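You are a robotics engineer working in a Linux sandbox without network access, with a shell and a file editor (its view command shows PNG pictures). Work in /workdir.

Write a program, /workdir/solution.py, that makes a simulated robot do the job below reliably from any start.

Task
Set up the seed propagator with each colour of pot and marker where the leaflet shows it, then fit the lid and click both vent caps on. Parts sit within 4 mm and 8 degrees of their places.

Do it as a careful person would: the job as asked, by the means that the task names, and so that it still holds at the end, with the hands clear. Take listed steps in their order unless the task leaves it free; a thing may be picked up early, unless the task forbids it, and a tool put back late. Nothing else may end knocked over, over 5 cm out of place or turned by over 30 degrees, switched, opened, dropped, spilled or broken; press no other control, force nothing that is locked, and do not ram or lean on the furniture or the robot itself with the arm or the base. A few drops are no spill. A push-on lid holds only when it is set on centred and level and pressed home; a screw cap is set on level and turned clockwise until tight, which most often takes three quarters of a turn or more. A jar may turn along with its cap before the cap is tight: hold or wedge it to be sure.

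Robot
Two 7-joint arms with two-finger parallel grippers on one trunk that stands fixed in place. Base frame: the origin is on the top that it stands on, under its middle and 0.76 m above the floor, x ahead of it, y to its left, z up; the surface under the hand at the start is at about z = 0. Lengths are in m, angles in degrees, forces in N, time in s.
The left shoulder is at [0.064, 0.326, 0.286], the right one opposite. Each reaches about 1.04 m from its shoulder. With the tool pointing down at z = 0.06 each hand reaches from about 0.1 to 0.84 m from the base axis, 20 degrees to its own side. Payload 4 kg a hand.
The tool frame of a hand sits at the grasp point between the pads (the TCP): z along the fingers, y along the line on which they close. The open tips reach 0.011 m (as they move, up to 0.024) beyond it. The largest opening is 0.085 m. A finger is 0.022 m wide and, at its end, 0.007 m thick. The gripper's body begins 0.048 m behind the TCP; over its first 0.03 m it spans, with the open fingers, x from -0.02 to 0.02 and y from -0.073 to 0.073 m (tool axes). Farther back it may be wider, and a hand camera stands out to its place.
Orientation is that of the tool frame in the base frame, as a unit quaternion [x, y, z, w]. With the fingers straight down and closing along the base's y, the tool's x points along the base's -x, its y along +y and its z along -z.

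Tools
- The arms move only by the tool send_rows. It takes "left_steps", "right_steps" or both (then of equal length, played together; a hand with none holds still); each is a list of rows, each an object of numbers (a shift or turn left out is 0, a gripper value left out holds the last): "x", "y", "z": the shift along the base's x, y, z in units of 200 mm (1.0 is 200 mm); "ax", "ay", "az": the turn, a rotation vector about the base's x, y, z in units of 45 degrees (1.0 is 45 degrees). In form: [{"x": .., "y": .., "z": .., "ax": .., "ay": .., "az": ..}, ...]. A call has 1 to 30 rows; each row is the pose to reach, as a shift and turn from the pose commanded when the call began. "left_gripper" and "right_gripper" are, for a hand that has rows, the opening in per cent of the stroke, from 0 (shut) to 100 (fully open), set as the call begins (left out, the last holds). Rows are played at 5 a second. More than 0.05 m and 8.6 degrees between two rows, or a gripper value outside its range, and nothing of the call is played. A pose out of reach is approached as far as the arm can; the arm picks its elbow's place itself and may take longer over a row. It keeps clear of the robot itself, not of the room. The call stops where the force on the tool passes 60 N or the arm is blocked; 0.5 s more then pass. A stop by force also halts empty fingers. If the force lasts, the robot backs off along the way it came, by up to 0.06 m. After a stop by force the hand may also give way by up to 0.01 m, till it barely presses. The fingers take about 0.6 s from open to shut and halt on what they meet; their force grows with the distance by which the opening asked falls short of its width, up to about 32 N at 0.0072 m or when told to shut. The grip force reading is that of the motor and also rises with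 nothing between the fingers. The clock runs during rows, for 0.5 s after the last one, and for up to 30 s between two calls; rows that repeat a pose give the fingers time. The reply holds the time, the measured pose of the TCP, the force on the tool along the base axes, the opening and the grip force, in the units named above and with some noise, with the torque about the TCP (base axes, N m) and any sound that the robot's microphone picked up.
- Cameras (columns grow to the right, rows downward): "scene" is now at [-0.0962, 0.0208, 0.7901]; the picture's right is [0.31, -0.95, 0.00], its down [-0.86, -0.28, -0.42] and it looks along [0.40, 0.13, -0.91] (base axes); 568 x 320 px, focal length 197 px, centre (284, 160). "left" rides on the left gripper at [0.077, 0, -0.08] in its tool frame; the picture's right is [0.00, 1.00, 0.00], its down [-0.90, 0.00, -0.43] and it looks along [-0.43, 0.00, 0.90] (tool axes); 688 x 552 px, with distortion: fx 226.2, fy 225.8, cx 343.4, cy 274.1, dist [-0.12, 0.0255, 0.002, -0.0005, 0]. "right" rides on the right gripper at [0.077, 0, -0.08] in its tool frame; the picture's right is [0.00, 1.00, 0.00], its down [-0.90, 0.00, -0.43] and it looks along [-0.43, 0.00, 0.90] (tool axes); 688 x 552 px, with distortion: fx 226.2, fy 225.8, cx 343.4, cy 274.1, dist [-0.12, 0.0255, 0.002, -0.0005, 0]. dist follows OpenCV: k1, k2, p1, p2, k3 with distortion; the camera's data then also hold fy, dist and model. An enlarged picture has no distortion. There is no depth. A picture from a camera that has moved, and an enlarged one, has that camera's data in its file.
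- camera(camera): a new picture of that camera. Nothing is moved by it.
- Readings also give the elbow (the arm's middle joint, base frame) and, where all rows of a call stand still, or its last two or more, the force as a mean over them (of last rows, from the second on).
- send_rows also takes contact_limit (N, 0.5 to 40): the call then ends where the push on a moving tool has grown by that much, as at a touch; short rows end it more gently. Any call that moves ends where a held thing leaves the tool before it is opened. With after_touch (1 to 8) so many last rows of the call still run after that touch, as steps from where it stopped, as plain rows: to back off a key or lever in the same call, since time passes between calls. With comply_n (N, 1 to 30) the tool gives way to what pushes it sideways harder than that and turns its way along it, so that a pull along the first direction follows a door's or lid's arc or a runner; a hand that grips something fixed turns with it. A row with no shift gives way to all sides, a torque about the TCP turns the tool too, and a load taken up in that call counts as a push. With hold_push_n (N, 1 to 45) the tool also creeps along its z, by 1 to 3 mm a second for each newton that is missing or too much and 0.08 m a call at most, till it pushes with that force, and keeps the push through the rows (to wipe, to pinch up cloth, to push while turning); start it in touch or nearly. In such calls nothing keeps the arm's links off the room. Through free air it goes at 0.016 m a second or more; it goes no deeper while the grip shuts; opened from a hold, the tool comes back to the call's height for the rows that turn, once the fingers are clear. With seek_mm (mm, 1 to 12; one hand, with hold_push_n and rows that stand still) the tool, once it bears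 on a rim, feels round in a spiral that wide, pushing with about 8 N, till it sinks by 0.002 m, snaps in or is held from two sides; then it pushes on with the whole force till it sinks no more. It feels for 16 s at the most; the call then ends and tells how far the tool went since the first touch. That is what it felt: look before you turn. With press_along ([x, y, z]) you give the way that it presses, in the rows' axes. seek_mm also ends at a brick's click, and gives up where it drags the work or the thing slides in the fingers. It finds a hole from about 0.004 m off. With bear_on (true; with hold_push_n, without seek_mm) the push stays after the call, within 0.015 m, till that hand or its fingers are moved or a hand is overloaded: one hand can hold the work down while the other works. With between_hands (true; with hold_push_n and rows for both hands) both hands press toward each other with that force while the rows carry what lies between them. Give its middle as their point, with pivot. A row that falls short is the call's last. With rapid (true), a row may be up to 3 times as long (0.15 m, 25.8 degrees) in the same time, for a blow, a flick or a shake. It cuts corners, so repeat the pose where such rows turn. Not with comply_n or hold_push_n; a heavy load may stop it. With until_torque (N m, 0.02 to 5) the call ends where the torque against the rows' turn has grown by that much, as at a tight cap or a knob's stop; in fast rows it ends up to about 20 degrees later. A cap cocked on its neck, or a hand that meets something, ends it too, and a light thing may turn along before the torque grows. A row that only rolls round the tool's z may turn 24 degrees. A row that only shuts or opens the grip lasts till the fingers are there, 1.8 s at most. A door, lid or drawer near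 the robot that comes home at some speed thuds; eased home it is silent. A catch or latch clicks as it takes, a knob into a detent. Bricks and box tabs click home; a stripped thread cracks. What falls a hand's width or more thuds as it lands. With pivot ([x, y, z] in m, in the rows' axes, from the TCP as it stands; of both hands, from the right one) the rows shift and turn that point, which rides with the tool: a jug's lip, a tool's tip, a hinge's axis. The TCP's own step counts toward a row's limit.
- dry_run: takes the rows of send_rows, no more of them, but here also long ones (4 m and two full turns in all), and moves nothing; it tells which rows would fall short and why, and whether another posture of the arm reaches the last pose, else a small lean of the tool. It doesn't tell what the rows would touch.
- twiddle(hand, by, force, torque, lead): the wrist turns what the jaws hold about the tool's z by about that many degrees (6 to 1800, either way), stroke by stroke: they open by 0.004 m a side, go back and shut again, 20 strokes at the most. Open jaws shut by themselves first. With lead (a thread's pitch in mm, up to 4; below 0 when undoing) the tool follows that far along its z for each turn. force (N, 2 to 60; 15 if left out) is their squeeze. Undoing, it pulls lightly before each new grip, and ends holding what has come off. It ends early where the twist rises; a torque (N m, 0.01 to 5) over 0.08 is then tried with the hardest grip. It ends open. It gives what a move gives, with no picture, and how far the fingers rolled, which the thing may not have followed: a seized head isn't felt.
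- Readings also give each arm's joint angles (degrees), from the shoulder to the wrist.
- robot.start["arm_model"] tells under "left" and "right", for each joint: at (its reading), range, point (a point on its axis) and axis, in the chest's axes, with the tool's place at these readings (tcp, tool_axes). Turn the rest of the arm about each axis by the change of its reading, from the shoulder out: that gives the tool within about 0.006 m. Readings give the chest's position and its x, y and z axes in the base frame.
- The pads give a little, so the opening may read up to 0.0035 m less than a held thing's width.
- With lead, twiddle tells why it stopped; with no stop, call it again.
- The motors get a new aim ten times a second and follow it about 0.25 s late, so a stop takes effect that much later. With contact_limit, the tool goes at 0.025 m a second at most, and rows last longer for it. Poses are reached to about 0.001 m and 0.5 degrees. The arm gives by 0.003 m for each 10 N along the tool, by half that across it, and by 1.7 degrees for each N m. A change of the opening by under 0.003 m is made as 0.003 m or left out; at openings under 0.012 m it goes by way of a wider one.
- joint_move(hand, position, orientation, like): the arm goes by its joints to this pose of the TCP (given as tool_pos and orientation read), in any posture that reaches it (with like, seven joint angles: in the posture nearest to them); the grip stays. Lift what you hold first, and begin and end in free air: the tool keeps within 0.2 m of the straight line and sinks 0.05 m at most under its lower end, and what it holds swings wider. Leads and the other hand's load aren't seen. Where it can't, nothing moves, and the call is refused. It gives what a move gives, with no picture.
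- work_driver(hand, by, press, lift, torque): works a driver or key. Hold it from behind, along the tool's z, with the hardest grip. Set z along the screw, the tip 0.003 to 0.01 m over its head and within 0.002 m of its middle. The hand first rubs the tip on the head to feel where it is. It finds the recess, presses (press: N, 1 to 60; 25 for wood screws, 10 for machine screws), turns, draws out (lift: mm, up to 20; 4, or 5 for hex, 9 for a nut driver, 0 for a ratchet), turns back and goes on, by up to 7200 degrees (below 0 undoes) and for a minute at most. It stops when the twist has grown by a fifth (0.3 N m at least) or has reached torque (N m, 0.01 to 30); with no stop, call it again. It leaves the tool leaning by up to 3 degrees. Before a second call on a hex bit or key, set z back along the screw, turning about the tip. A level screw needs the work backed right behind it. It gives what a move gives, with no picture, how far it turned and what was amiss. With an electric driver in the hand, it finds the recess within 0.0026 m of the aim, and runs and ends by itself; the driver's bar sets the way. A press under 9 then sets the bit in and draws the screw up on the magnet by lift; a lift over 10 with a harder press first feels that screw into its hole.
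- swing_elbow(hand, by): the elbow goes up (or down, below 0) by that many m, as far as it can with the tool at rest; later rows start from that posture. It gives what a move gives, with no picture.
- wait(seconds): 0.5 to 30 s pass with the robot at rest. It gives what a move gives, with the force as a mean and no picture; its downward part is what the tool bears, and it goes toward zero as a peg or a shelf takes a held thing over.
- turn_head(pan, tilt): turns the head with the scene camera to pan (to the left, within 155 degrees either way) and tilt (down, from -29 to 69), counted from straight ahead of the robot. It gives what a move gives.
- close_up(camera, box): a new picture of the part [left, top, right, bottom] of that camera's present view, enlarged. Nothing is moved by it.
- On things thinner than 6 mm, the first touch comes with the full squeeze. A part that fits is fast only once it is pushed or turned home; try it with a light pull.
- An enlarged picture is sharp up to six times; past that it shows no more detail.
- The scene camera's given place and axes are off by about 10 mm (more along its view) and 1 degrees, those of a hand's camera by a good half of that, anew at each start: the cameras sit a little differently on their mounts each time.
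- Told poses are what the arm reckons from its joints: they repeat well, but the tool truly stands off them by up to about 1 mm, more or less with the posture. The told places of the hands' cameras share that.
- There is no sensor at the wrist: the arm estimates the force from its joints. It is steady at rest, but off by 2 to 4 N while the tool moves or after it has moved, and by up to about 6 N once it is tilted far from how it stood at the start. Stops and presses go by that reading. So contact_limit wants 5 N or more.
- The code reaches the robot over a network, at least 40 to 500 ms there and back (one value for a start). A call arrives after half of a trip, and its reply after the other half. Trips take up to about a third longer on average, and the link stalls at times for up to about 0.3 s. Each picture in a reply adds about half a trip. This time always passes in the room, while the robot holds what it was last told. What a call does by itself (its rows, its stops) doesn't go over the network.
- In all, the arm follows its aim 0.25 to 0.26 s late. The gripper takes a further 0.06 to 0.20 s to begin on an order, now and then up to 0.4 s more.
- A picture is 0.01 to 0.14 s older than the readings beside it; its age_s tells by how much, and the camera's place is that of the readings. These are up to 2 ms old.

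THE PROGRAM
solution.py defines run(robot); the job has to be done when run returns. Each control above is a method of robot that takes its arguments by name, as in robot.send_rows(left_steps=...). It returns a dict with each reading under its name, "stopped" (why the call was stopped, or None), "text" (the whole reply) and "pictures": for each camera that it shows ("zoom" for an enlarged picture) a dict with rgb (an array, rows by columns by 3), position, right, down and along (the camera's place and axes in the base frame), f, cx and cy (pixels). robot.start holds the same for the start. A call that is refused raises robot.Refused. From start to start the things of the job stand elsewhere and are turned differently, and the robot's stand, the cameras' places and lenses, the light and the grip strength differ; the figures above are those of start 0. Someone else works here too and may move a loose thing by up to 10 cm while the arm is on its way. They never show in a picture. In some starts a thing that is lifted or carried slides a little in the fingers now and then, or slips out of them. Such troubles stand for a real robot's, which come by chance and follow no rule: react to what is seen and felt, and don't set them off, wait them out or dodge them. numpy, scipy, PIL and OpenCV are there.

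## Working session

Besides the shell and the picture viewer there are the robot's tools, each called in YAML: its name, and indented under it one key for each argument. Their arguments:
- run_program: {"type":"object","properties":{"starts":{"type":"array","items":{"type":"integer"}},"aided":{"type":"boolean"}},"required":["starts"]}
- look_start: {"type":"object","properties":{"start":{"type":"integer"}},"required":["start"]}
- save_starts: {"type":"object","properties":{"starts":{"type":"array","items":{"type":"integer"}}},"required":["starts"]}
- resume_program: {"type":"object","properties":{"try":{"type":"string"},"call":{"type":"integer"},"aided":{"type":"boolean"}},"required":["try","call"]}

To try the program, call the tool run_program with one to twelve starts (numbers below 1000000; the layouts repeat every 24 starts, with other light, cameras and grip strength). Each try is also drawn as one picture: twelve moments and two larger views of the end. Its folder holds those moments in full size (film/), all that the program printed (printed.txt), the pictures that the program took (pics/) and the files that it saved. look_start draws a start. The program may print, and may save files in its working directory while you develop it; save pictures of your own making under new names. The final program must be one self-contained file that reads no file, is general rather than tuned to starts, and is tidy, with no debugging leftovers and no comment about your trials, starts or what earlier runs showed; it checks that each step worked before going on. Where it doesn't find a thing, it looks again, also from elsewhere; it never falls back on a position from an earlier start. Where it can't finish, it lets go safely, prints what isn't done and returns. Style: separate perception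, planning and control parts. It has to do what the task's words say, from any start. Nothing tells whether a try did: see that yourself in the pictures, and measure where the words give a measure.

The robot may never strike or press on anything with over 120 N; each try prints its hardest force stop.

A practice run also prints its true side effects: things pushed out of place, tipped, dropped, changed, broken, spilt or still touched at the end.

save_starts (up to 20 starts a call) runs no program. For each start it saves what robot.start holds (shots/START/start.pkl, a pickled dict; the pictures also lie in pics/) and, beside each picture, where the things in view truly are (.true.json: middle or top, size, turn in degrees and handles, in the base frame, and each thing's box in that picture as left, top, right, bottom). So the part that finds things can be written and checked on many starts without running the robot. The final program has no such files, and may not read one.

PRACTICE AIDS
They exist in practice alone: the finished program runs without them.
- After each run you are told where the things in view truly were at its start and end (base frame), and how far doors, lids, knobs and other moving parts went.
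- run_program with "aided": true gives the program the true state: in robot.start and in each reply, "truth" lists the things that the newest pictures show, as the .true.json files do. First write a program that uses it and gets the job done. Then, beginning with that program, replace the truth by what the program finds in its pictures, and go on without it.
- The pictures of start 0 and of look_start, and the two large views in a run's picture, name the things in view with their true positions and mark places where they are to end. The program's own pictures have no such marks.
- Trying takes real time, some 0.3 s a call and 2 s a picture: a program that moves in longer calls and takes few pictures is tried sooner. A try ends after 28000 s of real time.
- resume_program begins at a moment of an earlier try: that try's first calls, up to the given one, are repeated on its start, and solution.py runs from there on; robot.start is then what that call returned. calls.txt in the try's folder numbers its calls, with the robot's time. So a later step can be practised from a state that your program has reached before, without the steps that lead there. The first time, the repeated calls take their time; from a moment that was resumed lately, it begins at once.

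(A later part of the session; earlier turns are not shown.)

run_program:
  starts: [182,183,184,185,186,187,188,189,190,191,192,194]
  aided: true

```text
start 182: the program ran to its end; ended at 1165 s after 584 calls; force stops 0; side effects: none; picture: runs/023_start182/film.png
truly, at the start (base frame, m): propagator base middle [0.274, -0.113, 0.017], turned 97.0 degrees; yellow seed pot middle [0.321, 0.357, 0.027], turned -39.0 degrees; lettuce plant marker middle [0.376, 0.13, 0.05], turned -91.0 degrees; blue seed pot middle [0.093, 0.129, 0.033], turned -107.0 degrees; kale plant marker middle [0.379, 0.254, 0.05], turned -91.0 degrees; white seed pot middle [0.175, 0.282, 0.037], turned 70.0 degrees; leek plant marker middle [0.374, 0.068, 0.05], turned -91.0 degrees; red seed pot middle [0.28, 0.174, 0.037], turned 60.0 degrees; pea plant marker middle [0.377, 0.192, 0.05], turned -91.0 degrees; propagator lid middle [0.282, -0.367, 0.074], turned 95.0 degrees; vent cap middle [0.281, 0.048, 0.018], turned 5.0 degrees; vent cap middle [0.215, 0.078, 0.018], turned 168.0 degrees; fennel drawer middle [0.603, -0.002, 0.376], slid to 0.0 (shut 0.0, open 0.1); sorrel drawer middle [0.603, -0.145, 0.376], slid to 0.0 (shut 0.0, open 0.1); leaflet middle [0.562, -0.14, 0.133], turned -91.0 degrees; seed pot board middle [0.262, 0.164, 0.012], turned -91.0 degrees
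truly, at the end (base frame, m): propagator base middle [0.274, -0.112, 0.017], turned 97.0 degrees; yellow seed pot middle [0.207, -0.166, 0.043], turned 126.0 degrees; lettuce plant marker middle [0.255, -0.159, 0.056], turned -83.0 degrees; blue seed pot middle [0.196, -0.078, 0.043], turned -98.0 degrees; kale plant marker middle [0.244, -0.072, 0.056], turned -82.0 degrees; white seed pot middle [0.314, -0.151, 0.043], turned 64.0 degrees; leek plant marker middle [0.362, -0.145, 0.056], turned -83.0 degrees; red seed pot middle [0.302, -0.064, 0.043], turned 126.0 degrees; pea plant marker middle [0.351, -0.058, 0.056], turned -83.0 degrees; propagator lid middle [0.275, -0.112, 0.08], turned 97.0 degrees; vent cap middle [0.2, -0.121, 0.126], turned -32.0 degrees; vent cap middle [0.349, -0.102, 0.126], turned 115.0 degrees; lid board middle [0.285, -0.385, 0.005], turned -90.0 degrees; leaflet middle [0.562, -0.14, 0.133], turned -91.0 degrees; seed pot board middle [0.261, 0.164, 0.012], turned -91.0 degrees; fennel drawer middle [0.603, -0.002, 0.376], slid to 0.0 (shut 0.0, open 0.1)
truly, parts that move: fennel drawer slides from 0 (shut) to 100 (open) mm: 0 at the start, 0 to 0 on the way, 0 at the end; sorrel drawer slides from 0 (shut) to 100 (open) mm: 0 at the start, 0 to 0 on the way, 0 at the end; cosmos drawer slides from 0 (shut) to 100 (open) mm: 0 at the start, 0 to 0 on the way, 0 at the end; marigold drawer slides from 0 (shut) to 100 (open) mm: 0 at the start, 0 to 0 on the way, 0 at the end
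Done: pots, markers, lid and both vent caps are fitted.

start 183: the program ran to its end; ended at 1185 s after 567 calls; force stops 0; side effects: none; picture: runs/023_start183/film.png
truly, at the start (base frame, m): propagator base middle [0.305, 0.074, 0.017], turned -85.0 degrees; yellow seed pot middle [0.245, 0.445, 0.037], turned -157.0 degrees; lettuce plant marker middle [0.4, 0.334, 0.05], turned -90.0 degrees; blue seed pot middle [0.474, 0.436, 0.027], turned -107.0 degrees; kale plant marker middle [0.4, 0.458, 0.05], turned -90.0 degrees; white seed pot middle [0.148, 0.488, 0.037], turned 59.0 degrees; leek plant marker middle [0.4, 0.272, 0.05], turned -90.0 degrees; red seed pot middle [0.34, 0.306, 0.037], turned -15.0 degrees; pea plant marker middle [0.4, 0.396, 0.05], turned -90.0 degrees; propagator lid middle [0.285, -0.185, 0.074], turned -90.0 degrees; vent cap middle [0.144, 0.262, 0.018], turned 59.0 degrees; vent cap middle [0.241, 0.298, 0.018], turned 48.0 degrees; marigold drawer middle [0.603, 0.341, 0.376], slid to 0.0 (shut 0.0, open 0.1); cosmos drawer middle [0.603, 0.484, 0.376], slid to 0.0 (shut 0.0, open 0.1); fennel drawer middle [0.603, 0.198, 0.376], slid to 0.0 (shut 0.0, open 0.1); leaflet middle [0.567, 0.095, 0.133], turned -90.0 degrees
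truly, at the end (base frame, m): propagator base middle [0.306, 0.074, 0.017], turned -86.0 degrees; yellow seed pot middle [0.377, 0.124, 0.043], turned -166.0 degrees; lettuce plant marker middle [0.327, 0.119, 0.056], turned -86.0 degrees; blue seed pot middle [0.383, 0.035, 0.043], turned 167.0 degrees; kale plant marker middle [0.332, 0.032, 0.056], turned 94.0 degrees; white seed pot middle [0.268, 0.115, 0.043], turned 33.0 degrees; leek plant marker middle [0.22, 0.112, 0.056], turned -86.0 degrees; red seed pot middle [0.276, 0.027, 0.043], turned -101.0 degrees; pea plant marker middle [0.229, 0.024, 0.056], turned -86.0 degrees; propagator lid middle [0.305, 0.075, 0.08], turned -86.0 degrees; vent cap middle [0.38, 0.08, 0.126], turned 4.0 degrees; vent cap middle [0.23, 0.069, 0.126], turned 24.0 degrees; marigold drawer middle [0.603, 0.341, 0.376], slid to 0.0 (shut 0.0, open 0.1); fennel drawer middle [0.603, 0.198, 0.376], slid to 0.0 (shut 0.0, open 0.1); yellow t-shirt middle [0.312, -0.465, 0.035], its own corners (two of the hem, then the upper outer ends) [[0.296, -0.511, 0.006], [0.3, -0.446, 0.005], [0.297, -0.379, 0.005], [0.351, -0.526, 0.005]], the middle of its top edge [0.314, -0.417, 0.036], 20% lying open; seed pot board middle [0.285, 0.365, 0.012], turned -90.0 degrees
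truly, parts that move: marigold drawer slides from 0 (shut) to 100 (open) mm: 0 at the start, 0 to 0 on the way, 0 at the end; cosmos drawer slides from 0 (shut) to 100 (open) mm: 0 at the start, 0 to 0 on the way, 0 at the end; fennel drawer slides from 0 (shut) to 100 (open) mm: 0 at the start, 0 to 0 on the way, 0 at the end; sorrel drawer slides from 0 (shut) to 100 (open) mm: 0 at the start, 0 to 0 on the way, 0 at the end
The red marker does not sit right.
Done: pots, markers, lid and both vent caps are fitted.

start 184: the program ran to its end; ended at 1264 s after 503 calls; force stops 0; side effects: none; picture: runs/023_start184/film.png
truly, at the start (base frame, m): propagator base middle [0.282, 0.088, 0.017], turned -88.0 degrees; yellow seed pot middle [0.263, 0.535, 0.027], turned -137.0 degrees; lettuce plant marker middle [0.4, 0.334, 0.05], turned -90.0 degrees; blue seed pot middle [0.483, 0.472, 0.027], turned -126.0 degrees; kale plant marker middle [0.4, 0.458, 0.05], turned -90.0 degrees; white seed pot middle [0.142, 0.458, 0.037], turned 55.0 degrees; leek plant marker middle [0.4, 0.272, 0.05], turned -90.0 degrees; red seed pot middle [0.337, 0.351, 0.037], turned 165.0 degrees; pea plant marker middle [0.4, 0.396, 0.05], turned -90.0 degrees; propagator lid middle [0.253, -0.184, 0.074], turned 164.0 degrees; vent cap middle [0.145, 0.293, 0.018], turned 147.0 degrees; vent cap middle [0.253, 0.229, 0.016], turned -111.0 degrees; cosmos drawer middle [0.603, 0.484, 0.376], slid to 0.0 (shut 0.0, open 0.1); sorrel drawer middle [0.603, 0.055, 0.376], slid to 0.0 (shut 0.0, open 0.1); marigold drawer middle [0.603, 0.341, 0.376], slid to 0.0 (shut 0.0, open 0.1); fennel drawer middle [0.603, 0.198, 0.376], slid to 0.0 (shut 0.0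, open 0.1)
truly, at the end (base frame, m): propagator base middle [0.281, 0.087, 0.017], turned -88.0 degrees; yellow seed pot middle [0.354, 0.133, 0.043], turned -161.0 degrees; blue seed pot middle [0.356, 0.045, 0.043], turned 129.0 degrees; kale plant marker middle [0.308, 0.044, 0.056], turned -89.0 degrees; white seed pot middle [0.245, 0.13, 0.043], turned 61.0 degrees; leek plant marker middle [0.194, 0.128, 0.056], turned -88.0 degrees; red seed pot middle [0.248, 0.042, 0.043], turned 119.0 degrees; pea plant marker middle [0.199, 0.044, 0.056], turned 92.0 degrees; propagator lid middle [0.282, 0.088, 0.08], turned -88.0 degrees; vent cap middle [0.207, 0.086, 0.126], turned 159.0 degrees; vent cap middle [0.357, 0.09, 0.126], turned -103.0 degrees; marigold drawer middle [0.603, 0.341, 0.376], slid to 0.0 (shut 0.0, open 0.1); fennel drawer middle [0.603, 0.198, 0.376], slid to 0.0 (shut 0.0, open 0.1); cosmos drawer middle [0.603, 0.484, 0.376], slid to 0.0 (shut 0.0, open 0.1); yellow t-shirt middle [0.312, -0.465, 0.035], its own corners (two of the hem, then the upper outer ends) [[0.296, -0.511, 0.006], [0.3, -0.446, 0.005], [0.297, -0.379, 0.005], [0.351, -0.526, 0.005]], the middle of its top edge [0.314, -0.417, 0.036], 20% lying open; seed pot board middle [0.285, 0.365, 0.012], turned -90.0 degrees
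truly, parts that move: cosmos drawer slides from 0 (shut) to 100 (open) mm: 0 at the start, 0 to 0 on the way, 0 at the end; sorrel drawer slides from 0 (shut) to 100 (open) mm: 0 at the start, 0 to 0 on the way, 0 at the end; marigold drawer slides from 0 (shut) to 100 (open) mm: 0 at the start, 0 to 0 on the way, 0 at the end; fennel drawer slides from 0 (shut) to 100 (open) mm: 0 at the start, 0 to 0 on the way, 0 at the end
Done: pots, markers, lid and both vent caps are fitted.

start 185: the program ran to its end; ended at 1268 s after 615 calls; force stops 0; side effects: none; picture: runs/023_start185/film.png
truly, at the start (base frame, m): propagator base middle [0.291, -0.026, 0.017], turned -94.0 degrees; yellow seed pot middle [0.324, 0.457, 0.027], turned 110.0 degrees; lettuce plant marker middle [0.413, 0.233, 0.05], turned -88.0 degrees; blue seed pot middle [0.229, 0.419, 0.027], turned 21.0 degrees; kale plant marker middle [0.408, 0.357, 0.05], turned -88.0 degrees; white seed pot middle [0.181, 0.251, 0.037], turned 165.0 degrees; leek plant marker middle [0.415, 0.171, 0.05], turned -88.0 degrees; red seed pot middle [0.303, 0.206, 0.037], turned -45.0 degrees; pea plant marker middle [0.41, 0.295, 0.05], turned -88.0 degrees; propagator lid middle [0.285, -0.285, 0.074], turned -90.0 degrees; vent cap middle [0.155, 0.131, 0.015], turned -62.0 degrees; vent cap middle [0.225, 0.12, 0.015], turned -5.0 degrees; sorrel drawer middle [0.603, -0.045, 0.376], slid to 0.0 (shut 0.0, open 0.1); leaflet middle [0.565, -0.01, 0.133], turned -90.0 degrees; marigold drawer middle [0.603, 0.241, 0.376], slid to 0.0 (shut 0.0, open 0.1); fennel drawer middle [0.603, 0.098, 0.376], slid to 0.0 (shut 0.0, open 0.1)
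truly, at the end (base frame, m): propagator base middle [0.291, -0.026, 0.017], turned -95.0 degrees; yellow seed pot middle [0.368, 0.012, 0.043], turned -15.0 degrees; lettuce plant marker middle [0.317, 0.016, 0.056], turned -95.0 degrees; blue seed pot middle [0.361, -0.076, 0.043], turned -33.0 degrees; kale plant marker middle [0.313, -0.072, 0.056], turned 86.0 degrees; white seed pot middle [0.26, 0.02, 0.043], turned 177.0 degrees; leek plant marker middle [0.211, 0.024, 0.056], turned 83.0 degrees; red seed pot middle [0.254, -0.067, 0.043], turned -110.0 degrees; pea plant marker middle [0.205, -0.064, 0.056], turned -94.0 degrees; propagator lid middle [0.291, -0.025, 0.08], turned -95.0 degrees; vent cap middle [0.366, -0.031, 0.126], turned -20.0 degrees; vent cap middle [0.216, -0.019, 0.126], turned 92.0 degrees; marigold drawer middle [0.603, 0.241, 0.376], slid to 0.0 (shut 0.0, open 0.1); lid board middle [0.285, -0.285, 0.005], turned -90.0 degrees; seed pot board middle [0.297, 0.26, 0.012], turned -88.0 degrees; fennel drawer middle [0.603, 0.098, 0.376], slid to 0.0 (shut 0.0, open 0.1)
truly, parts that move: sorrel drawer slides from 0 (shut) to 100 (open) mm: 0 at the start, 0 to 0 on the way, 0 at the end; marigold drawer slides from 0 (shut) to 100 (open) mm: 0 at the start, 0 to 0 on the way, 0 at the end; fennel drawer slides from 0 (shut) to 100 (open) mm: 0 at the start, 0 to 0 on the way, 0 at the end; cosmos drawer slides from 0 (shut) to 100 (open) mm: 0 at the start, 0 to 0 on the way, 0 at the end
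The yellow marker does not sit right.
Done: pots, markers, lid and both vent caps are fitted.

start 186: the program ran to its end; ended at 1035 s after 541 calls; force stops 0; side effects: none; picture: runs/023_start186/film.png
truly, at the start (base frame, m): propagator base middle [0.286, -0.014, 0.017], turned -92.0 degrees; yellow seed pot middle [0.255, 0.429, 0.027], turned -79.0 degrees; lettuce plant marker middle [0.388, 0.241, 0.05], turned -89.0 degrees; blue seed pot middle [0.473, 0.247, 0.027], turned -5.0 degrees; kale plant marker middle [0.387, 0.365, 0.05], turned -89.0 degrees; white seed pot middle [0.159, 0.437, 0.027], turned 76.0 degrees; leek plant marker middle [0.388, 0.179, 0.05], turned -89.0 degrees; red seed pot middle [0.248, 0.289, 0.037], turned -44.0 degrees; pea plant marker middle [0.387, 0.303, 0.05], turned -89.0 degrees; propagator lid middle [0.24, -0.297, 0.074], turned 174.0 degrees; vent cap middle [0.287, 0.134, 0.016], turned -40.0 degrees; vent cap middle [0.127, 0.168, 0.018], turned 53.0 degrees; marigold drawer middle [0.603, 0.241, 0.376], slid to 0.0 (shut 0.0, open 0.1); sorrel drawer middle [0.603, -0.045, 0.376], slid to 0.0 (shut 0.0, open 0.1); fennel drawer middle [0.603, 0.099, 0.376], slid to 0.0 (shut 0.0, open 0.1); cosmos drawer middle [0.603, 0.385, 0.376], slid to 0.0 (shut 0.0, open 0.1)
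truly, at the end (base frame, m): propagator base middle [0.287, -0.014, 0.017], turned -92.0 degrees; yellow seed pot middle [0.363, 0.027, 0.043], turned -81.0 degrees; lettuce plant marker middle [0.314, 0.029, 0.056], turned -92.0 degrees; blue seed pot middle [0.359, -0.06, 0.043], turned -40.0 degrees; kale plant marker middle [0.31, -0.058, 0.056], turned 88.0 degrees; white seed pot middle [0.254, 0.031, 0.043], turned 119.0 degrees; leek plant marker middle [0.206, 0.033, 0.056], turned -92.0 degrees; red seed pot middle [0.252, -0.057, 0.043], turned -49.0 degrees; pea plant marker middle [0.2, -0.055, 0.056], turned -92.0 degrees; propagator lid middle [0.288, -0.013, 0.08], turned 88.0 degrees; vent cap middle [0.213, -0.011, 0.126], turned 134.0 degrees; vent cap middle [0.363, -0.016, 0.126], turned 41.0 degrees; cosmos drawer middle [0.603, 0.385, 0.376], slid to 0.0 (shut 0.0, open 0.1); marigold drawer middle [0.603, 0.241, 0.376], slid to 0.0 (shut 0.0, open 0.1); lid board middle [0.285, -0.285, 0.005], turned -90.0 degrees; seed pot board middle [0.272, 0.27, 0.012], turned -89.0 degrees
truly, parts that move: marigold drawer slides from 0 (shut) to 100 (open) mm: 0 at the start, 0 to 0 on the way, 0 at the end; sorrel drawer slides from 0 (shut) to 100 (open) mm: 0 at the start, 0 to 0 on the way, 0 at the end; fennel drawer slides from 0 (shut) to 100 (open) mm: 0 at the start, 0 to 0 on the way, 0 at the end; cosmos drawer slides from 0 (shut) to 100 (open) mm: 0 at the start, 0 to 0 on the way, 0 at the end
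The blue marker does not sit right.
Done: pots, markers, lid and both vent caps are fitted.

start 187: the program ran to its end; ended at 1171 s after 590 calls; force stops 0; side effects: none; picture: runs/023_start187/film.png
truly, at the start (base frame, m): propagator base middle [0.299, -0.087, 0.017], turned -92.0 degrees; yellow seed pot middle [0.251, 0.29, 0.037], turned 142.0 degrees; lettuce plant marker middle [0.394, 0.159, 0.05], turned -87.0 degrees; blue seed pot middle [0.368, 0.351, 0.027], turned -60.0 degrees; kale plant marker middle [0.387, 0.283, 0.05], turned -87.0 degrees; white seed pot middle [0.135, 0.141, 0.037], turned -18.0 degrees; leek plant marker middle [0.397, 0.097, 0.05], turned -87.0 degrees; red seed pot middle [0.289, 0.175, 0.037], turned 168.0 degrees; pea plant marker middle [0.391, 0.221, 0.05], turned -87.0 degrees; propagator lid middle [0.262, -0.346, 0.074], turned 179.0 degrees; vent cap middle [0.121, -0.046, 0.008], turned -37.0 degrees; vent cap middle [0.356, 0.084, 0.018], turned 129.0 degrees; cosmos drawer middle [0.603, 0.284, 0.376], slid to 0.0 (shut 0.0, open 0.1); leaflet middle [0.565, -0.11, 0.133], turned -90.0 degrees; seed pot board middle [0.277, 0.184, 0.012], turned -87.0 degrees; lid board middle [0.293, -0.369, 0.005], turned -87.0 degrees
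truly, at the end (base frame, m): propagator base middle [0.299, -0.088, 0.017], turned -92.0 degrees; yellow seed pot middle [0.374, -0.046, 0.043], turned 51.0 degrees; lettuce plant marker middle [0.326, -0.045, 0.056], turned -92.0 degrees; blue seed pot middle [0.371, -0.134, 0.043], turned -62.0 degrees; kale plant marker middle [0.324, -0.133, 0.056], turned -92.0 degrees; white seed pot middle [0.267, -0.043, 0.043], turned -34.0 degrees; leek plant marker middle [0.217, -0.042, 0.056], turned -92.0 degrees; red seed pot middle [0.264, -0.131, 0.043], turned 133.0 degrees; pea plant marker middle [0.217, -0.13, 0.056], turned 88.0 degrees; propagator lid middle [0.3, -0.087, 0.08], turned -92.0 degrees; vent cap middle [0.375, -0.089, 0.126], turned -94.0 degrees; vent cap middle [0.225, -0.085, 0.126], turned 117.0 degrees; cosmos drawer middle [0.603, 0.284, 0.376], slid to 0.0 (shut 0.0, open 0.1); lid board middle [0.293, -0.369, 0.005], turned -87.0 degrees; sorrel drawer middle [0.603, -0.145, 0.376], slid to 0.0 (shut 0.0, open 0.1); marigold drawer middle [0.603, 0.141, 0.376], slid to 0.0 (shut 0.0, open 0.1)
truly, parts that move: cosmos drawer slides from 0 (shut) to 100 (open) mm: 0 at the start, 0 to 0 on the way, 0 at the end; sorrel drawer slides from 0 (shut) to 100 (open) mm: 0 at the start, 0 to 0 on the way, 0 at the end; fennel drawer slides from 0 (shut) to 100 (open) mm: 0 at the start, 0 to 0 on the way, 0 at the end; marigold drawer slides from 0 (shut) to 100 (open) mm: 0 at the start, 0 to 0 on the way, 0 at the end
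The red marker does not sit right.
The blue marker does not sit right.
Done: pots, markers, lid and both vent caps are fitted.

start 188: the program ran to its end; ended at 1068 s after 564 calls; force stops 0; side effects: none; picture: runs/023_start188/film.png
truly, at the start (base frame, m): propagator base middle [0.31, -0.096, 0.017], turned 86.0 degrees; yellow seed pot middle [0.287, 0.339, 0.027], turned -41.0 degrees; lettuce plant marker middle [0.402, 0.14, 0.05], turned -91.0 degrees; blue seed pot middle [0.12, 0.223, 0.032], turned 20.0 degrees; kale plant marker middle [0.403, 0.264, 0.05], turned -91.0 degrees; white seed pot middle [0.218, 0.253, 0.037], turned -91.0 degrees; leek plant marker middle [0.401, 0.078, 0.05], turned -91.0 degrees; red seed pot middle [0.247, 0.163, 0.037], turned 153.0 degrees; pea plant marker middle [0.402, 0.202, 0.05], turned -91.0 degrees; propagator lid middle [0.236, -0.38, 0.074], turned 0.0 degrees; vent cap middle [0.135, 0.021, 0.008], turned -123.0 degrees; vent cap middle [0.142, 0.091, 0.018], turned 103.0 degrees; fennel drawer middle [0.603, -0.002, 0.376], slid to 0.0 (shut 0.0, open 0.1); marigold drawer middle [0.603, 0.141, 0.376], slid to 0.0 (shut 0.0, open 0.1); sorrel drawer middle [0.603, -0.145, 0.376], slid to 0.0 (shut 0.0, open 0.1); cosmos drawer middle [0.603, 0.284, 0.376], slid to 0.0 (shut 0.0, open 0.1)
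truly, at the end (base frame, m): propagator base middle [0.31, -0.095, 0.017], turned 86.0 degrees; yellow seed pot middle [0.233, -0.135, 0.043], turned -46.0 degrees; lettuce plant marker middle [0.282, -0.137, 0.056], turned -94.0 degrees; blue seed pot middle [0.239, -0.046, 0.043], turned 46.0 degrees; kale plant marker middle [0.289, -0.049, 0.056], turned -94.0 degrees; white seed pot middle [0.341, -0.141, 0.043], turned -139.0 degrees; leek plant marker middle [0.39, -0.144, 0.056], turned -93.0 degrees; red seed pot middle [0.346, -0.053, 0.043], turned 150.0 degrees; pea plant marker middle [0.396, -0.056, 0.056], turned 86.0 degrees; propagator lid middle [0.309, -0.094, 0.08], turned 86.0 degrees; vent cap middle [0.384, -0.099, 0.126], turned -127.0 degrees; vent cap middle [0.234, -0.089, 0.126], turned 54.0 degrees; lid board middle [0.287, -0.369, 0.005], turned -85.0 degrees; sorrel drawer middle [0.603, -0.145, 0.376], slid to 0.0 (shut 0.0, open 0.1); seed pot board middle [0.287, 0.173, 0.012], turned -91.0 degrees; leaflet middle [0.565, -0.11, 0.133], turned -90.0 degrees
truly, parts that move: fennel drawer slides from 0 (shut) to 100 (open) mm: 0 at the start, 0 to 0 on the way, 0 at the end; marigold drawer slides from 0 (shut) to 100 (open) mm: 0 at the start, 0 to 0 on the way, 0 at the end; sorrel drawer slides from 0 (shut) to 100 (open) mm: 0 at the start, 0 to 0 on the way, 0 at the end; cosmos drawer slides from 0 (shut) to 100 (open) mm: 0 at the start, 0 to 0 on the way, 0 at the end
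Done: pots, markers, lid and both vent caps are fitted.

start 189: the program ran to its end; ended at 1347 s after 478 calls; force stops 0; side effects: none; picture: runs/023_start189/film.png
truly, at the start (base frame, m): propagator base middle [0.292, 0.051, 0.017], turned -97.0 degrees; yellow seed pot middle [0.333, 0.468, 0.032], turned -29.0 degrees; lettuce plant marker middle [0.4, 0.284, 0.05], turned -90.0 degrees; blue seed pot middle [0.479, 0.406, 0.027], turned 23.0 degrees; kale plant marker middle [0.4, 0.408, 0.05], turned -90.0 degrees; white seed pot middle [0.212, 0.442, 0.037], turned 162.0 degrees; leek plant marker middle [0.4, 0.222, 0.05], turned -90.0 degrees; red seed pot middle [0.307, 0.316, 0.037], turned -167.0 degrees; pea plant marker middle [0.4, 0.346, 0.05], turned -90.0 degrees; propagator lid middle [0.23, -0.222, 0.074], turned 2.0 degrees; vent cap middle [0.278, 0.229, 0.018], turned 146.0 degrees; vent cap middle [0.357, 0.21, 0.018], turned 47.0 degrees; marigold drawer middle [0.603, 0.291, 0.376], slid to 0.0 (shut 0.0, open 0.1); cosmos drawer middle [0.603, 0.434, 0.376], slid to 0.0 (shut 0.0, open 0.1); sorrel drawer middle [0.603, 0.005, 0.376], slid to 0.0 (shut 0.0, open 0.1); fennel drawer middle [0.603, 0.148, 0.376], slid to 0.0 (shut 0.0, open 0.1)
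truly, at the end (base frame, m): propagator base middle [0.293, 0.051, 0.017], turned -97.0 degrees; yellow seed pot middle [0.371, 0.086, 0.043], turned -37.0 degrees; lettuce plant marker middle [0.322, 0.092, 0.056], turned 84.0 degrees; blue seed pot middle [0.361, -0.001, 0.043], turned -73.0 degrees; kale plant marker middle [0.31, 0.005, 0.056], turned -97.0 degrees; white seed pot middle [0.264, 0.098, 0.043], turned 171.0 degrees; leek plant marker middle [0.214, 0.106, 0.056], turned -97.0 degrees; red seed pot middle [0.254, 0.011, 0.043], turned -159.0 degrees; pea plant marker middle [0.207, 0.018, 0.056], turned -97.0 degrees; propagator lid middle [0.183, -0.039, 0.11], turned 39.0 degrees; vent cap middle [0.278, 0.229, 0.018], turned 146.0 degrees; vent cap middle [0.357, 0.21, 0.018], turned 47.0 degrees; seed pot board middle [0.285, 0.315, 0.012], turned -90.0 degrees; lid board middle [0.285, -0.235, 0.005], turned -90.0 degrees; yellow t-shirt middle [0.312, -0.515, 0.035], its own corners (two of the hem, then the upper outer ends) [[0.296, -0.561, 0.006], [0.3, -0.496, 0.005], [0.297, -0.429, 0.005], [0.351, -0.576, 0.005]], the middle of its top edge [0.314, -0.467, 0.036], 20% lying open; ironing tub middle [0.3, -0.515, 0.035], turned -90.0 degrees
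truly, parts that move: marigold drawer slides from 0 (shut) to 100 (open) mm: 0 at the start, 0 to 0 on the way, 0 at the end; cosmos drawer slides from 0 (shut) to 100 (open) mm: 0 at the start, 0 to 0 on the way, 0 at the end; sorrel drawer slides from 0 (shut) to 100 (open) mm: 0 at the start, 0 to 0 on the way, 0 at the end; fennel drawer slides from 0 (shut) to 100 (open) mm: 0 at the start, 0 to 0 on the way, 0 at the end
Stopped: a step failed again and again.
Not done: lid, vent cap 1, vent cap 2.

start 190: the simulator could not run this start; take another

start 191: the program did not end by itself; ended at 125 s after 69 calls; force stops 0; side effects: none; picture: runs/023_start191/film.png
truly, at the start (base frame, m): propagator base middle [0.276, -0.018, 0.017], turned -82.0 degrees; yellow seed pot middle [0.263, 0.38, 0.037], turned 148.0 degrees; lettuce plant marker middle [0.413, 0.235, 0.05], turned -91.0 degrees; blue seed pot middle [0.131, 0.224, 0.033], turned -104.0 degrees; kale plant marker middle [0.416, 0.359, 0.05], turned -91.0 degrees; white seed pot middle [0.166, 0.319, 0.037], turned -7.0 degrees; leek plant marker middle [0.411, 0.173, 0.05], turned -91.0 degrees; red seed pot middle [0.297, 0.252, 0.037], turned -26.0 degrees; pea plant marker middle [0.414, 0.297, 0.05], turned -91.0 degrees; propagator lid middle [0.285, -0.285, 0.074], turned -90.0 degrees; vent cap middle [0.301, 0.156, 0.018], turned -118.0 degrees; vent cap middle [0.209, 0.198, 0.018], turned -113.0 degrees; sorrel drawer middle [0.603, -0.045, 0.376], slid to 0.0 (shut 0.0, open 0.1); marigold drawer middle [0.603, 0.241, 0.376], slid to 0.0 (shut 0.0, open 0.1); fennel drawer middle [0.603, 0.098, 0.376], slid to 0.0 (shut 0.0, open 0.1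); cosmos drawer middle [0.603, 0.384, 0.376], slid to 0.0 (shut 0.0, open 0.1)
truly, at the end (base frame, m): propagator base middle [0.276, -0.018, 0.017], turned -82.0 degrees; yellow seed pot middle [0.263, 0.38, 0.037], turned 148.0 degrees; lettuce plant marker middle [0.413, 0.235, 0.05], turned -91.0 degrees; blue seed pot middle [0.131, 0.224, 0.033], turned -104.0 degrees; kale plant marker middle [0.416, 0.359, 0.05], turned -91.0 degrees; white seed pot middle [0.166, 0.319, 0.037], turned -7.0 degrees; leek plant marker middle [0.411, 0.173, 0.05], turned -91.0 degrees; red seed pot middle [0.297, 0.252, 0.037], turned -26.0 degrees; pea plant marker middle [0.414, 0.297, 0.05], turned -91.0 degrees; propagator lid middle [0.285, -0.285, 0.074], turned -90.0 degrees; vent cap middle [0.301, 0.156, 0.018], turned -118.0 degrees; vent cap middle [0.209, 0.198, 0.018], turned -113.0 degrees; sorrel drawer middle [0.603, -0.045, 0.376], slid to 0.0 (shut 0.0, open 0.1); fennel drawer middle [0.603, 0.098, 0.376], slid to 0.0 (shut 0.0, open 0.1); cosmos drawer middle [0.603, 0.384, 0.376], slid to 0.0 (shut 0.0, open 0.1); marigold drawer middle [0.603, 0.241, 0.376], slid to 0.0 (shut 0.0, open 0.1)
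truly, parts that move: sorrel drawer slides from 0 (shut) to 100 (open) mm: 0 at the start, 0 to 0 on the way, 0 at the end; marigold drawer slides from 0 (shut) to 100 (open) mm: 0 at the start, 0 to 0 on the way, 0 at the end; fennel drawer slides from 0 (shut) to 100 (open) mm: 0 at the start, 0 to 0 on the way, 0 at the end; cosmos drawer slides from 0 (shut) to 100 (open) mm: 0 at the start, 0 to 0 on the way, 0 at the end

start 192: the program ran to its end; ended at 1194 s after 527 calls; force stops 0; side effects: none; picture: runs/023_start192/film.png
truly, at the start (base frame, m): propagator base middle [0.284, 0.05, 0.017], turned -93.0 degrees; yellow seed pot middle [0.326, 0.499, 0.027], turned 79.0 degrees; lettuce plant marker middle [0.4, 0.284, 0.05], turned -90.0 degrees; blue seed pot middle [0.492, 0.32, 0.027], turned -71.0 degrees; kale plant marker middle [0.4, 0.408, 0.05], turned -90.0 degrees; white seed pot middle [0.167, 0.412, 0.037], turned -88.0 degrees; leek plant marker middle [0.4, 0.222, 0.05], turned -90.0 degrees; red seed pot middle [0.34, 0.297, 0.037], turned 35.0 degrees; pea plant marker middle [0.4, 0.346, 0.05], turned -90.0 degrees; propagator lid middle [0.276, -0.226, 0.074], turned -88.0 degrees; vent cap middle [0.147, 0.233, 0.018], turned -15.0 degrees; vent cap middle [0.269, 0.199, 0.018], turned 114.0 degrees; cosmos drawer middle [0.603, 0.434, 0.376], slid to 0.0 (shut 0.0, open 0.1); marigold drawer middle [0.603, 0.291, 0.376], slid to 0.0 (shut 0.0, open 0.1); sorrel drawer middle [0.603, 0.005, 0.376], slid to 0.0 (shut 0.0, open 0.1); fennel drawer middle [0.603, 0.148, 0.376], slid to 0.0 (shut 0.0, open 0.1)
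truly, at the end (base frame, m): propagator base middle [0.284, 0.05, 0.017], turned -93.0 degrees; yellow seed pot middle [0.361, 0.091, 0.043], turned -59.0 degrees; lettuce plant marker middle [0.312, 0.094, 0.056], turned -93.0 degrees; blue seed pot middle [0.356, 0.003, 0.043], turned -87.0 degrees; kale plant marker middle [0.308, 0.006, 0.056], turned -93.0 degrees; white seed pot middle [0.253, 0.096, 0.043], turned -75.0 degrees; leek plant marker middle [0.205, 0.098, 0.056], turned -93.0 degrees; red seed pot middle [0.248, 0.008, 0.043], turned -28.0 degrees; pea plant marker middle [0.2, 0.01, 0.056], turned -93.0 degrees; propagator lid middle [0.285, 0.051, 0.08], turned -93.0 degrees; vent cap middle [0.36, 0.047, 0.126], turned -168.0 degrees; vent cap middle [0.21, 0.055, 0.126], turned 76.0 degrees; marigold drawer middle [0.603, 0.291, 0.376], slid to 0.0 (shut 0.0, open 0.1); cosmos drawer middle [0.603, 0.434, 0.376], slid to 0.0 (shut 0.0, open 0.1); seed pot board middle [0.285, 0.315, 0.012], turned -90.0 degrees; fennel drawer middle [0.603, 0.148, 0.376], slid to 0.0 (shut 0.0, open 0.1)
truly, parts that move: cosmos drawer slides from 0 (shut) to 100 (open) mm: 0 at the start, 0 to 0 on the way, 0 at the end; marigold drawer slides from 0 (shut) to 100 (open) mm: 0 at the start, 0 to 0 on the way, 0 at the end; sorrel drawer slides from 0 (shut) to 100 (open) mm: 0 at the start, 0 to 0 on the way, 0 at the end; fennel drawer slides from 0 (shut) to 100 (open) mm: 0 at the start, 0 to 0 on the way, 0 at the end
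Done: pots, markers, lid and both vent caps are fitted.

start 194: the simulator could not run this start; take another
```

```bash
cd /workdir && ls runs | tail -20
```

```text
021_start173
021_start174
021_start175
021_start176
021_start178
021_start180
021_start181
022_start172
023_start182
023_start183
023_start184
023_start185
023_start186
023_start187
023_start188
023_start189
023_start190
023_start191
023_start192
023_start194
```

```bash
cd /workdir && cat dev/story.sh; ls runs/023_start191; tail -20 runs/023_start191/printed.txt; tail -20 runs/023_start191/log.txt; tail -5 runs/023_start191/calls.txt
```

```text
#!/bin/bash
# story.sh run [lines]: troubles, drops and placings, repeats folded
echo "== $1"; grep "\*\*\|DROP\|DRAG\|HANDOVER\|REFUSED\|DEVIATED\|STOP\|TRUTH${3:+\|PLACED}" /workdir/runs/$1/log.txt | sed 's/ [0-9]*r\]/]/; s/; the commanded pose.*//; s/Trouble: //' | cut -c1-140 | awk '{k=$0; sub(/^\[[^]]*\]/,"",k); if(k==p){c++} else {if(c)print "      x" c+1; print; c=0}; p=k}' | head -${2:-30}
calls.txt
film
film.png
log.txt
p0003.pkl
p0004.pkl
p0008.pkl
p0011.pkl
p0014.pkl
p0017.pkl
p0021.pkl
p0025.pkl
p0028.pkl
p0031.pkl
p0036.pkl
p0037.pkl
p0038.pkl
p0039.pkl
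p0040.pkl
p0041.pkl
p0042.pkl
p0043.pkl
p0044.pkl
p0045.pkl
p0046.pkl
p0047.pkl
p0048.pkl
p0049.pkl
p0050.pkl
p0051.pkl
p0052.pkl
p0053.pkl
p0058.pkl
p0059.pkl
p0060.pkl
p0065.pkl
p0069.pkl
pics
printed.txt
solution.py
[31 55s 59r] scan [300. 330.   0.] [ 0.4  0.  -0.9] ['lid', 'leaflet', 'red pot', 'white pot']
[37 66s 72r]   spot leaflet MISS zooms 1
[38 66s 76r]   spot red pot err [ 0.3  0.6 -0.8] tilt 0.0/0 zooms 1
[39 66s 88r]   spot white pot err [-0.3 -8.5 -0.7] tilt 20.9/0 zooms 1
[40 66s 92r]   spot blue pot err [-0.7  1.  -0.8] tilt 19.7/20 zooms 1
[41 66s 98r]   spot yellow pot err [ 0.3  0.6 -0.2] tilt 0.0/0 zooms 1
[43 66s 104r]   spot red marker err [ 2.5  0.2 -2.5] tilt 0.0/0 yaw 88.5/-91.0 zooms 2
[45 66s 129r]   spot white marker err [ 4.2 -2.4 -5. ] tilt 0.0/0 yaw 88.5/-91.0 zooms 2
[47 66s 135r]   spot blue marker err [ 1.3  0.8 -1.8] tilt 0.0/0 yaw 88.6/-91.0 zooms 2
[49 66s 145r]   spot yellow marker err [ 2.9 -1.  -3.9] tilt 0.0/0 yaw 88.3/-91.0 zooms 2
[50 66s 149r]   spot vent cap 1 err [-0.6  1.1  0.3] tilt 0.0/0 zooms 1
[51 66s 153r]   spot vent cap 2 err [-0.4  1.1  0.1] tilt 0.0/0 zooms 1
[52 66s 161r]   spot board 1 err [-0.9  0.7 -8.3] tilt 0.0/0 yaw 88.6/-91.0 zooms 1
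[53 66s 178r]   spot leaflet MISS zooms 1
[53 66s 178r] scan [300.   0.   0.] [ 0.4  0.  -0.9] ['lid', 'leaflet', 'board 2']
[59 101s 198r]   spot lid err [-2.   1.3 -0.7] tilt 0.0/0 yaw 90.1/-90.0 zooms 1
[60 101s 203r]   spot leaflet err [-29.3   1.3   1.6] tilt 27.2/0 yaw -90.0/-90.0 zooms 1
[60 101s 208r] scan [ 300. -330.    0.] [ 0.4  0.  -0.9] ['board 2']
[69 125s 238r] leaflet [['yellow', 'blue', 'white', 'red'], ['yellow', 'blue', 'white', 'red']] ends (np.float64(-0.6899999999999986), np.float64(0.6000000000000014))
[69 125s 239r] take yellow pot to base [341.4  36.1  16.4]
65 115.1 s camera
66 120.0 s joint_move
67 121.8 s joint_move
68 125.1 s joint_move
69 125.2 s close_up
```

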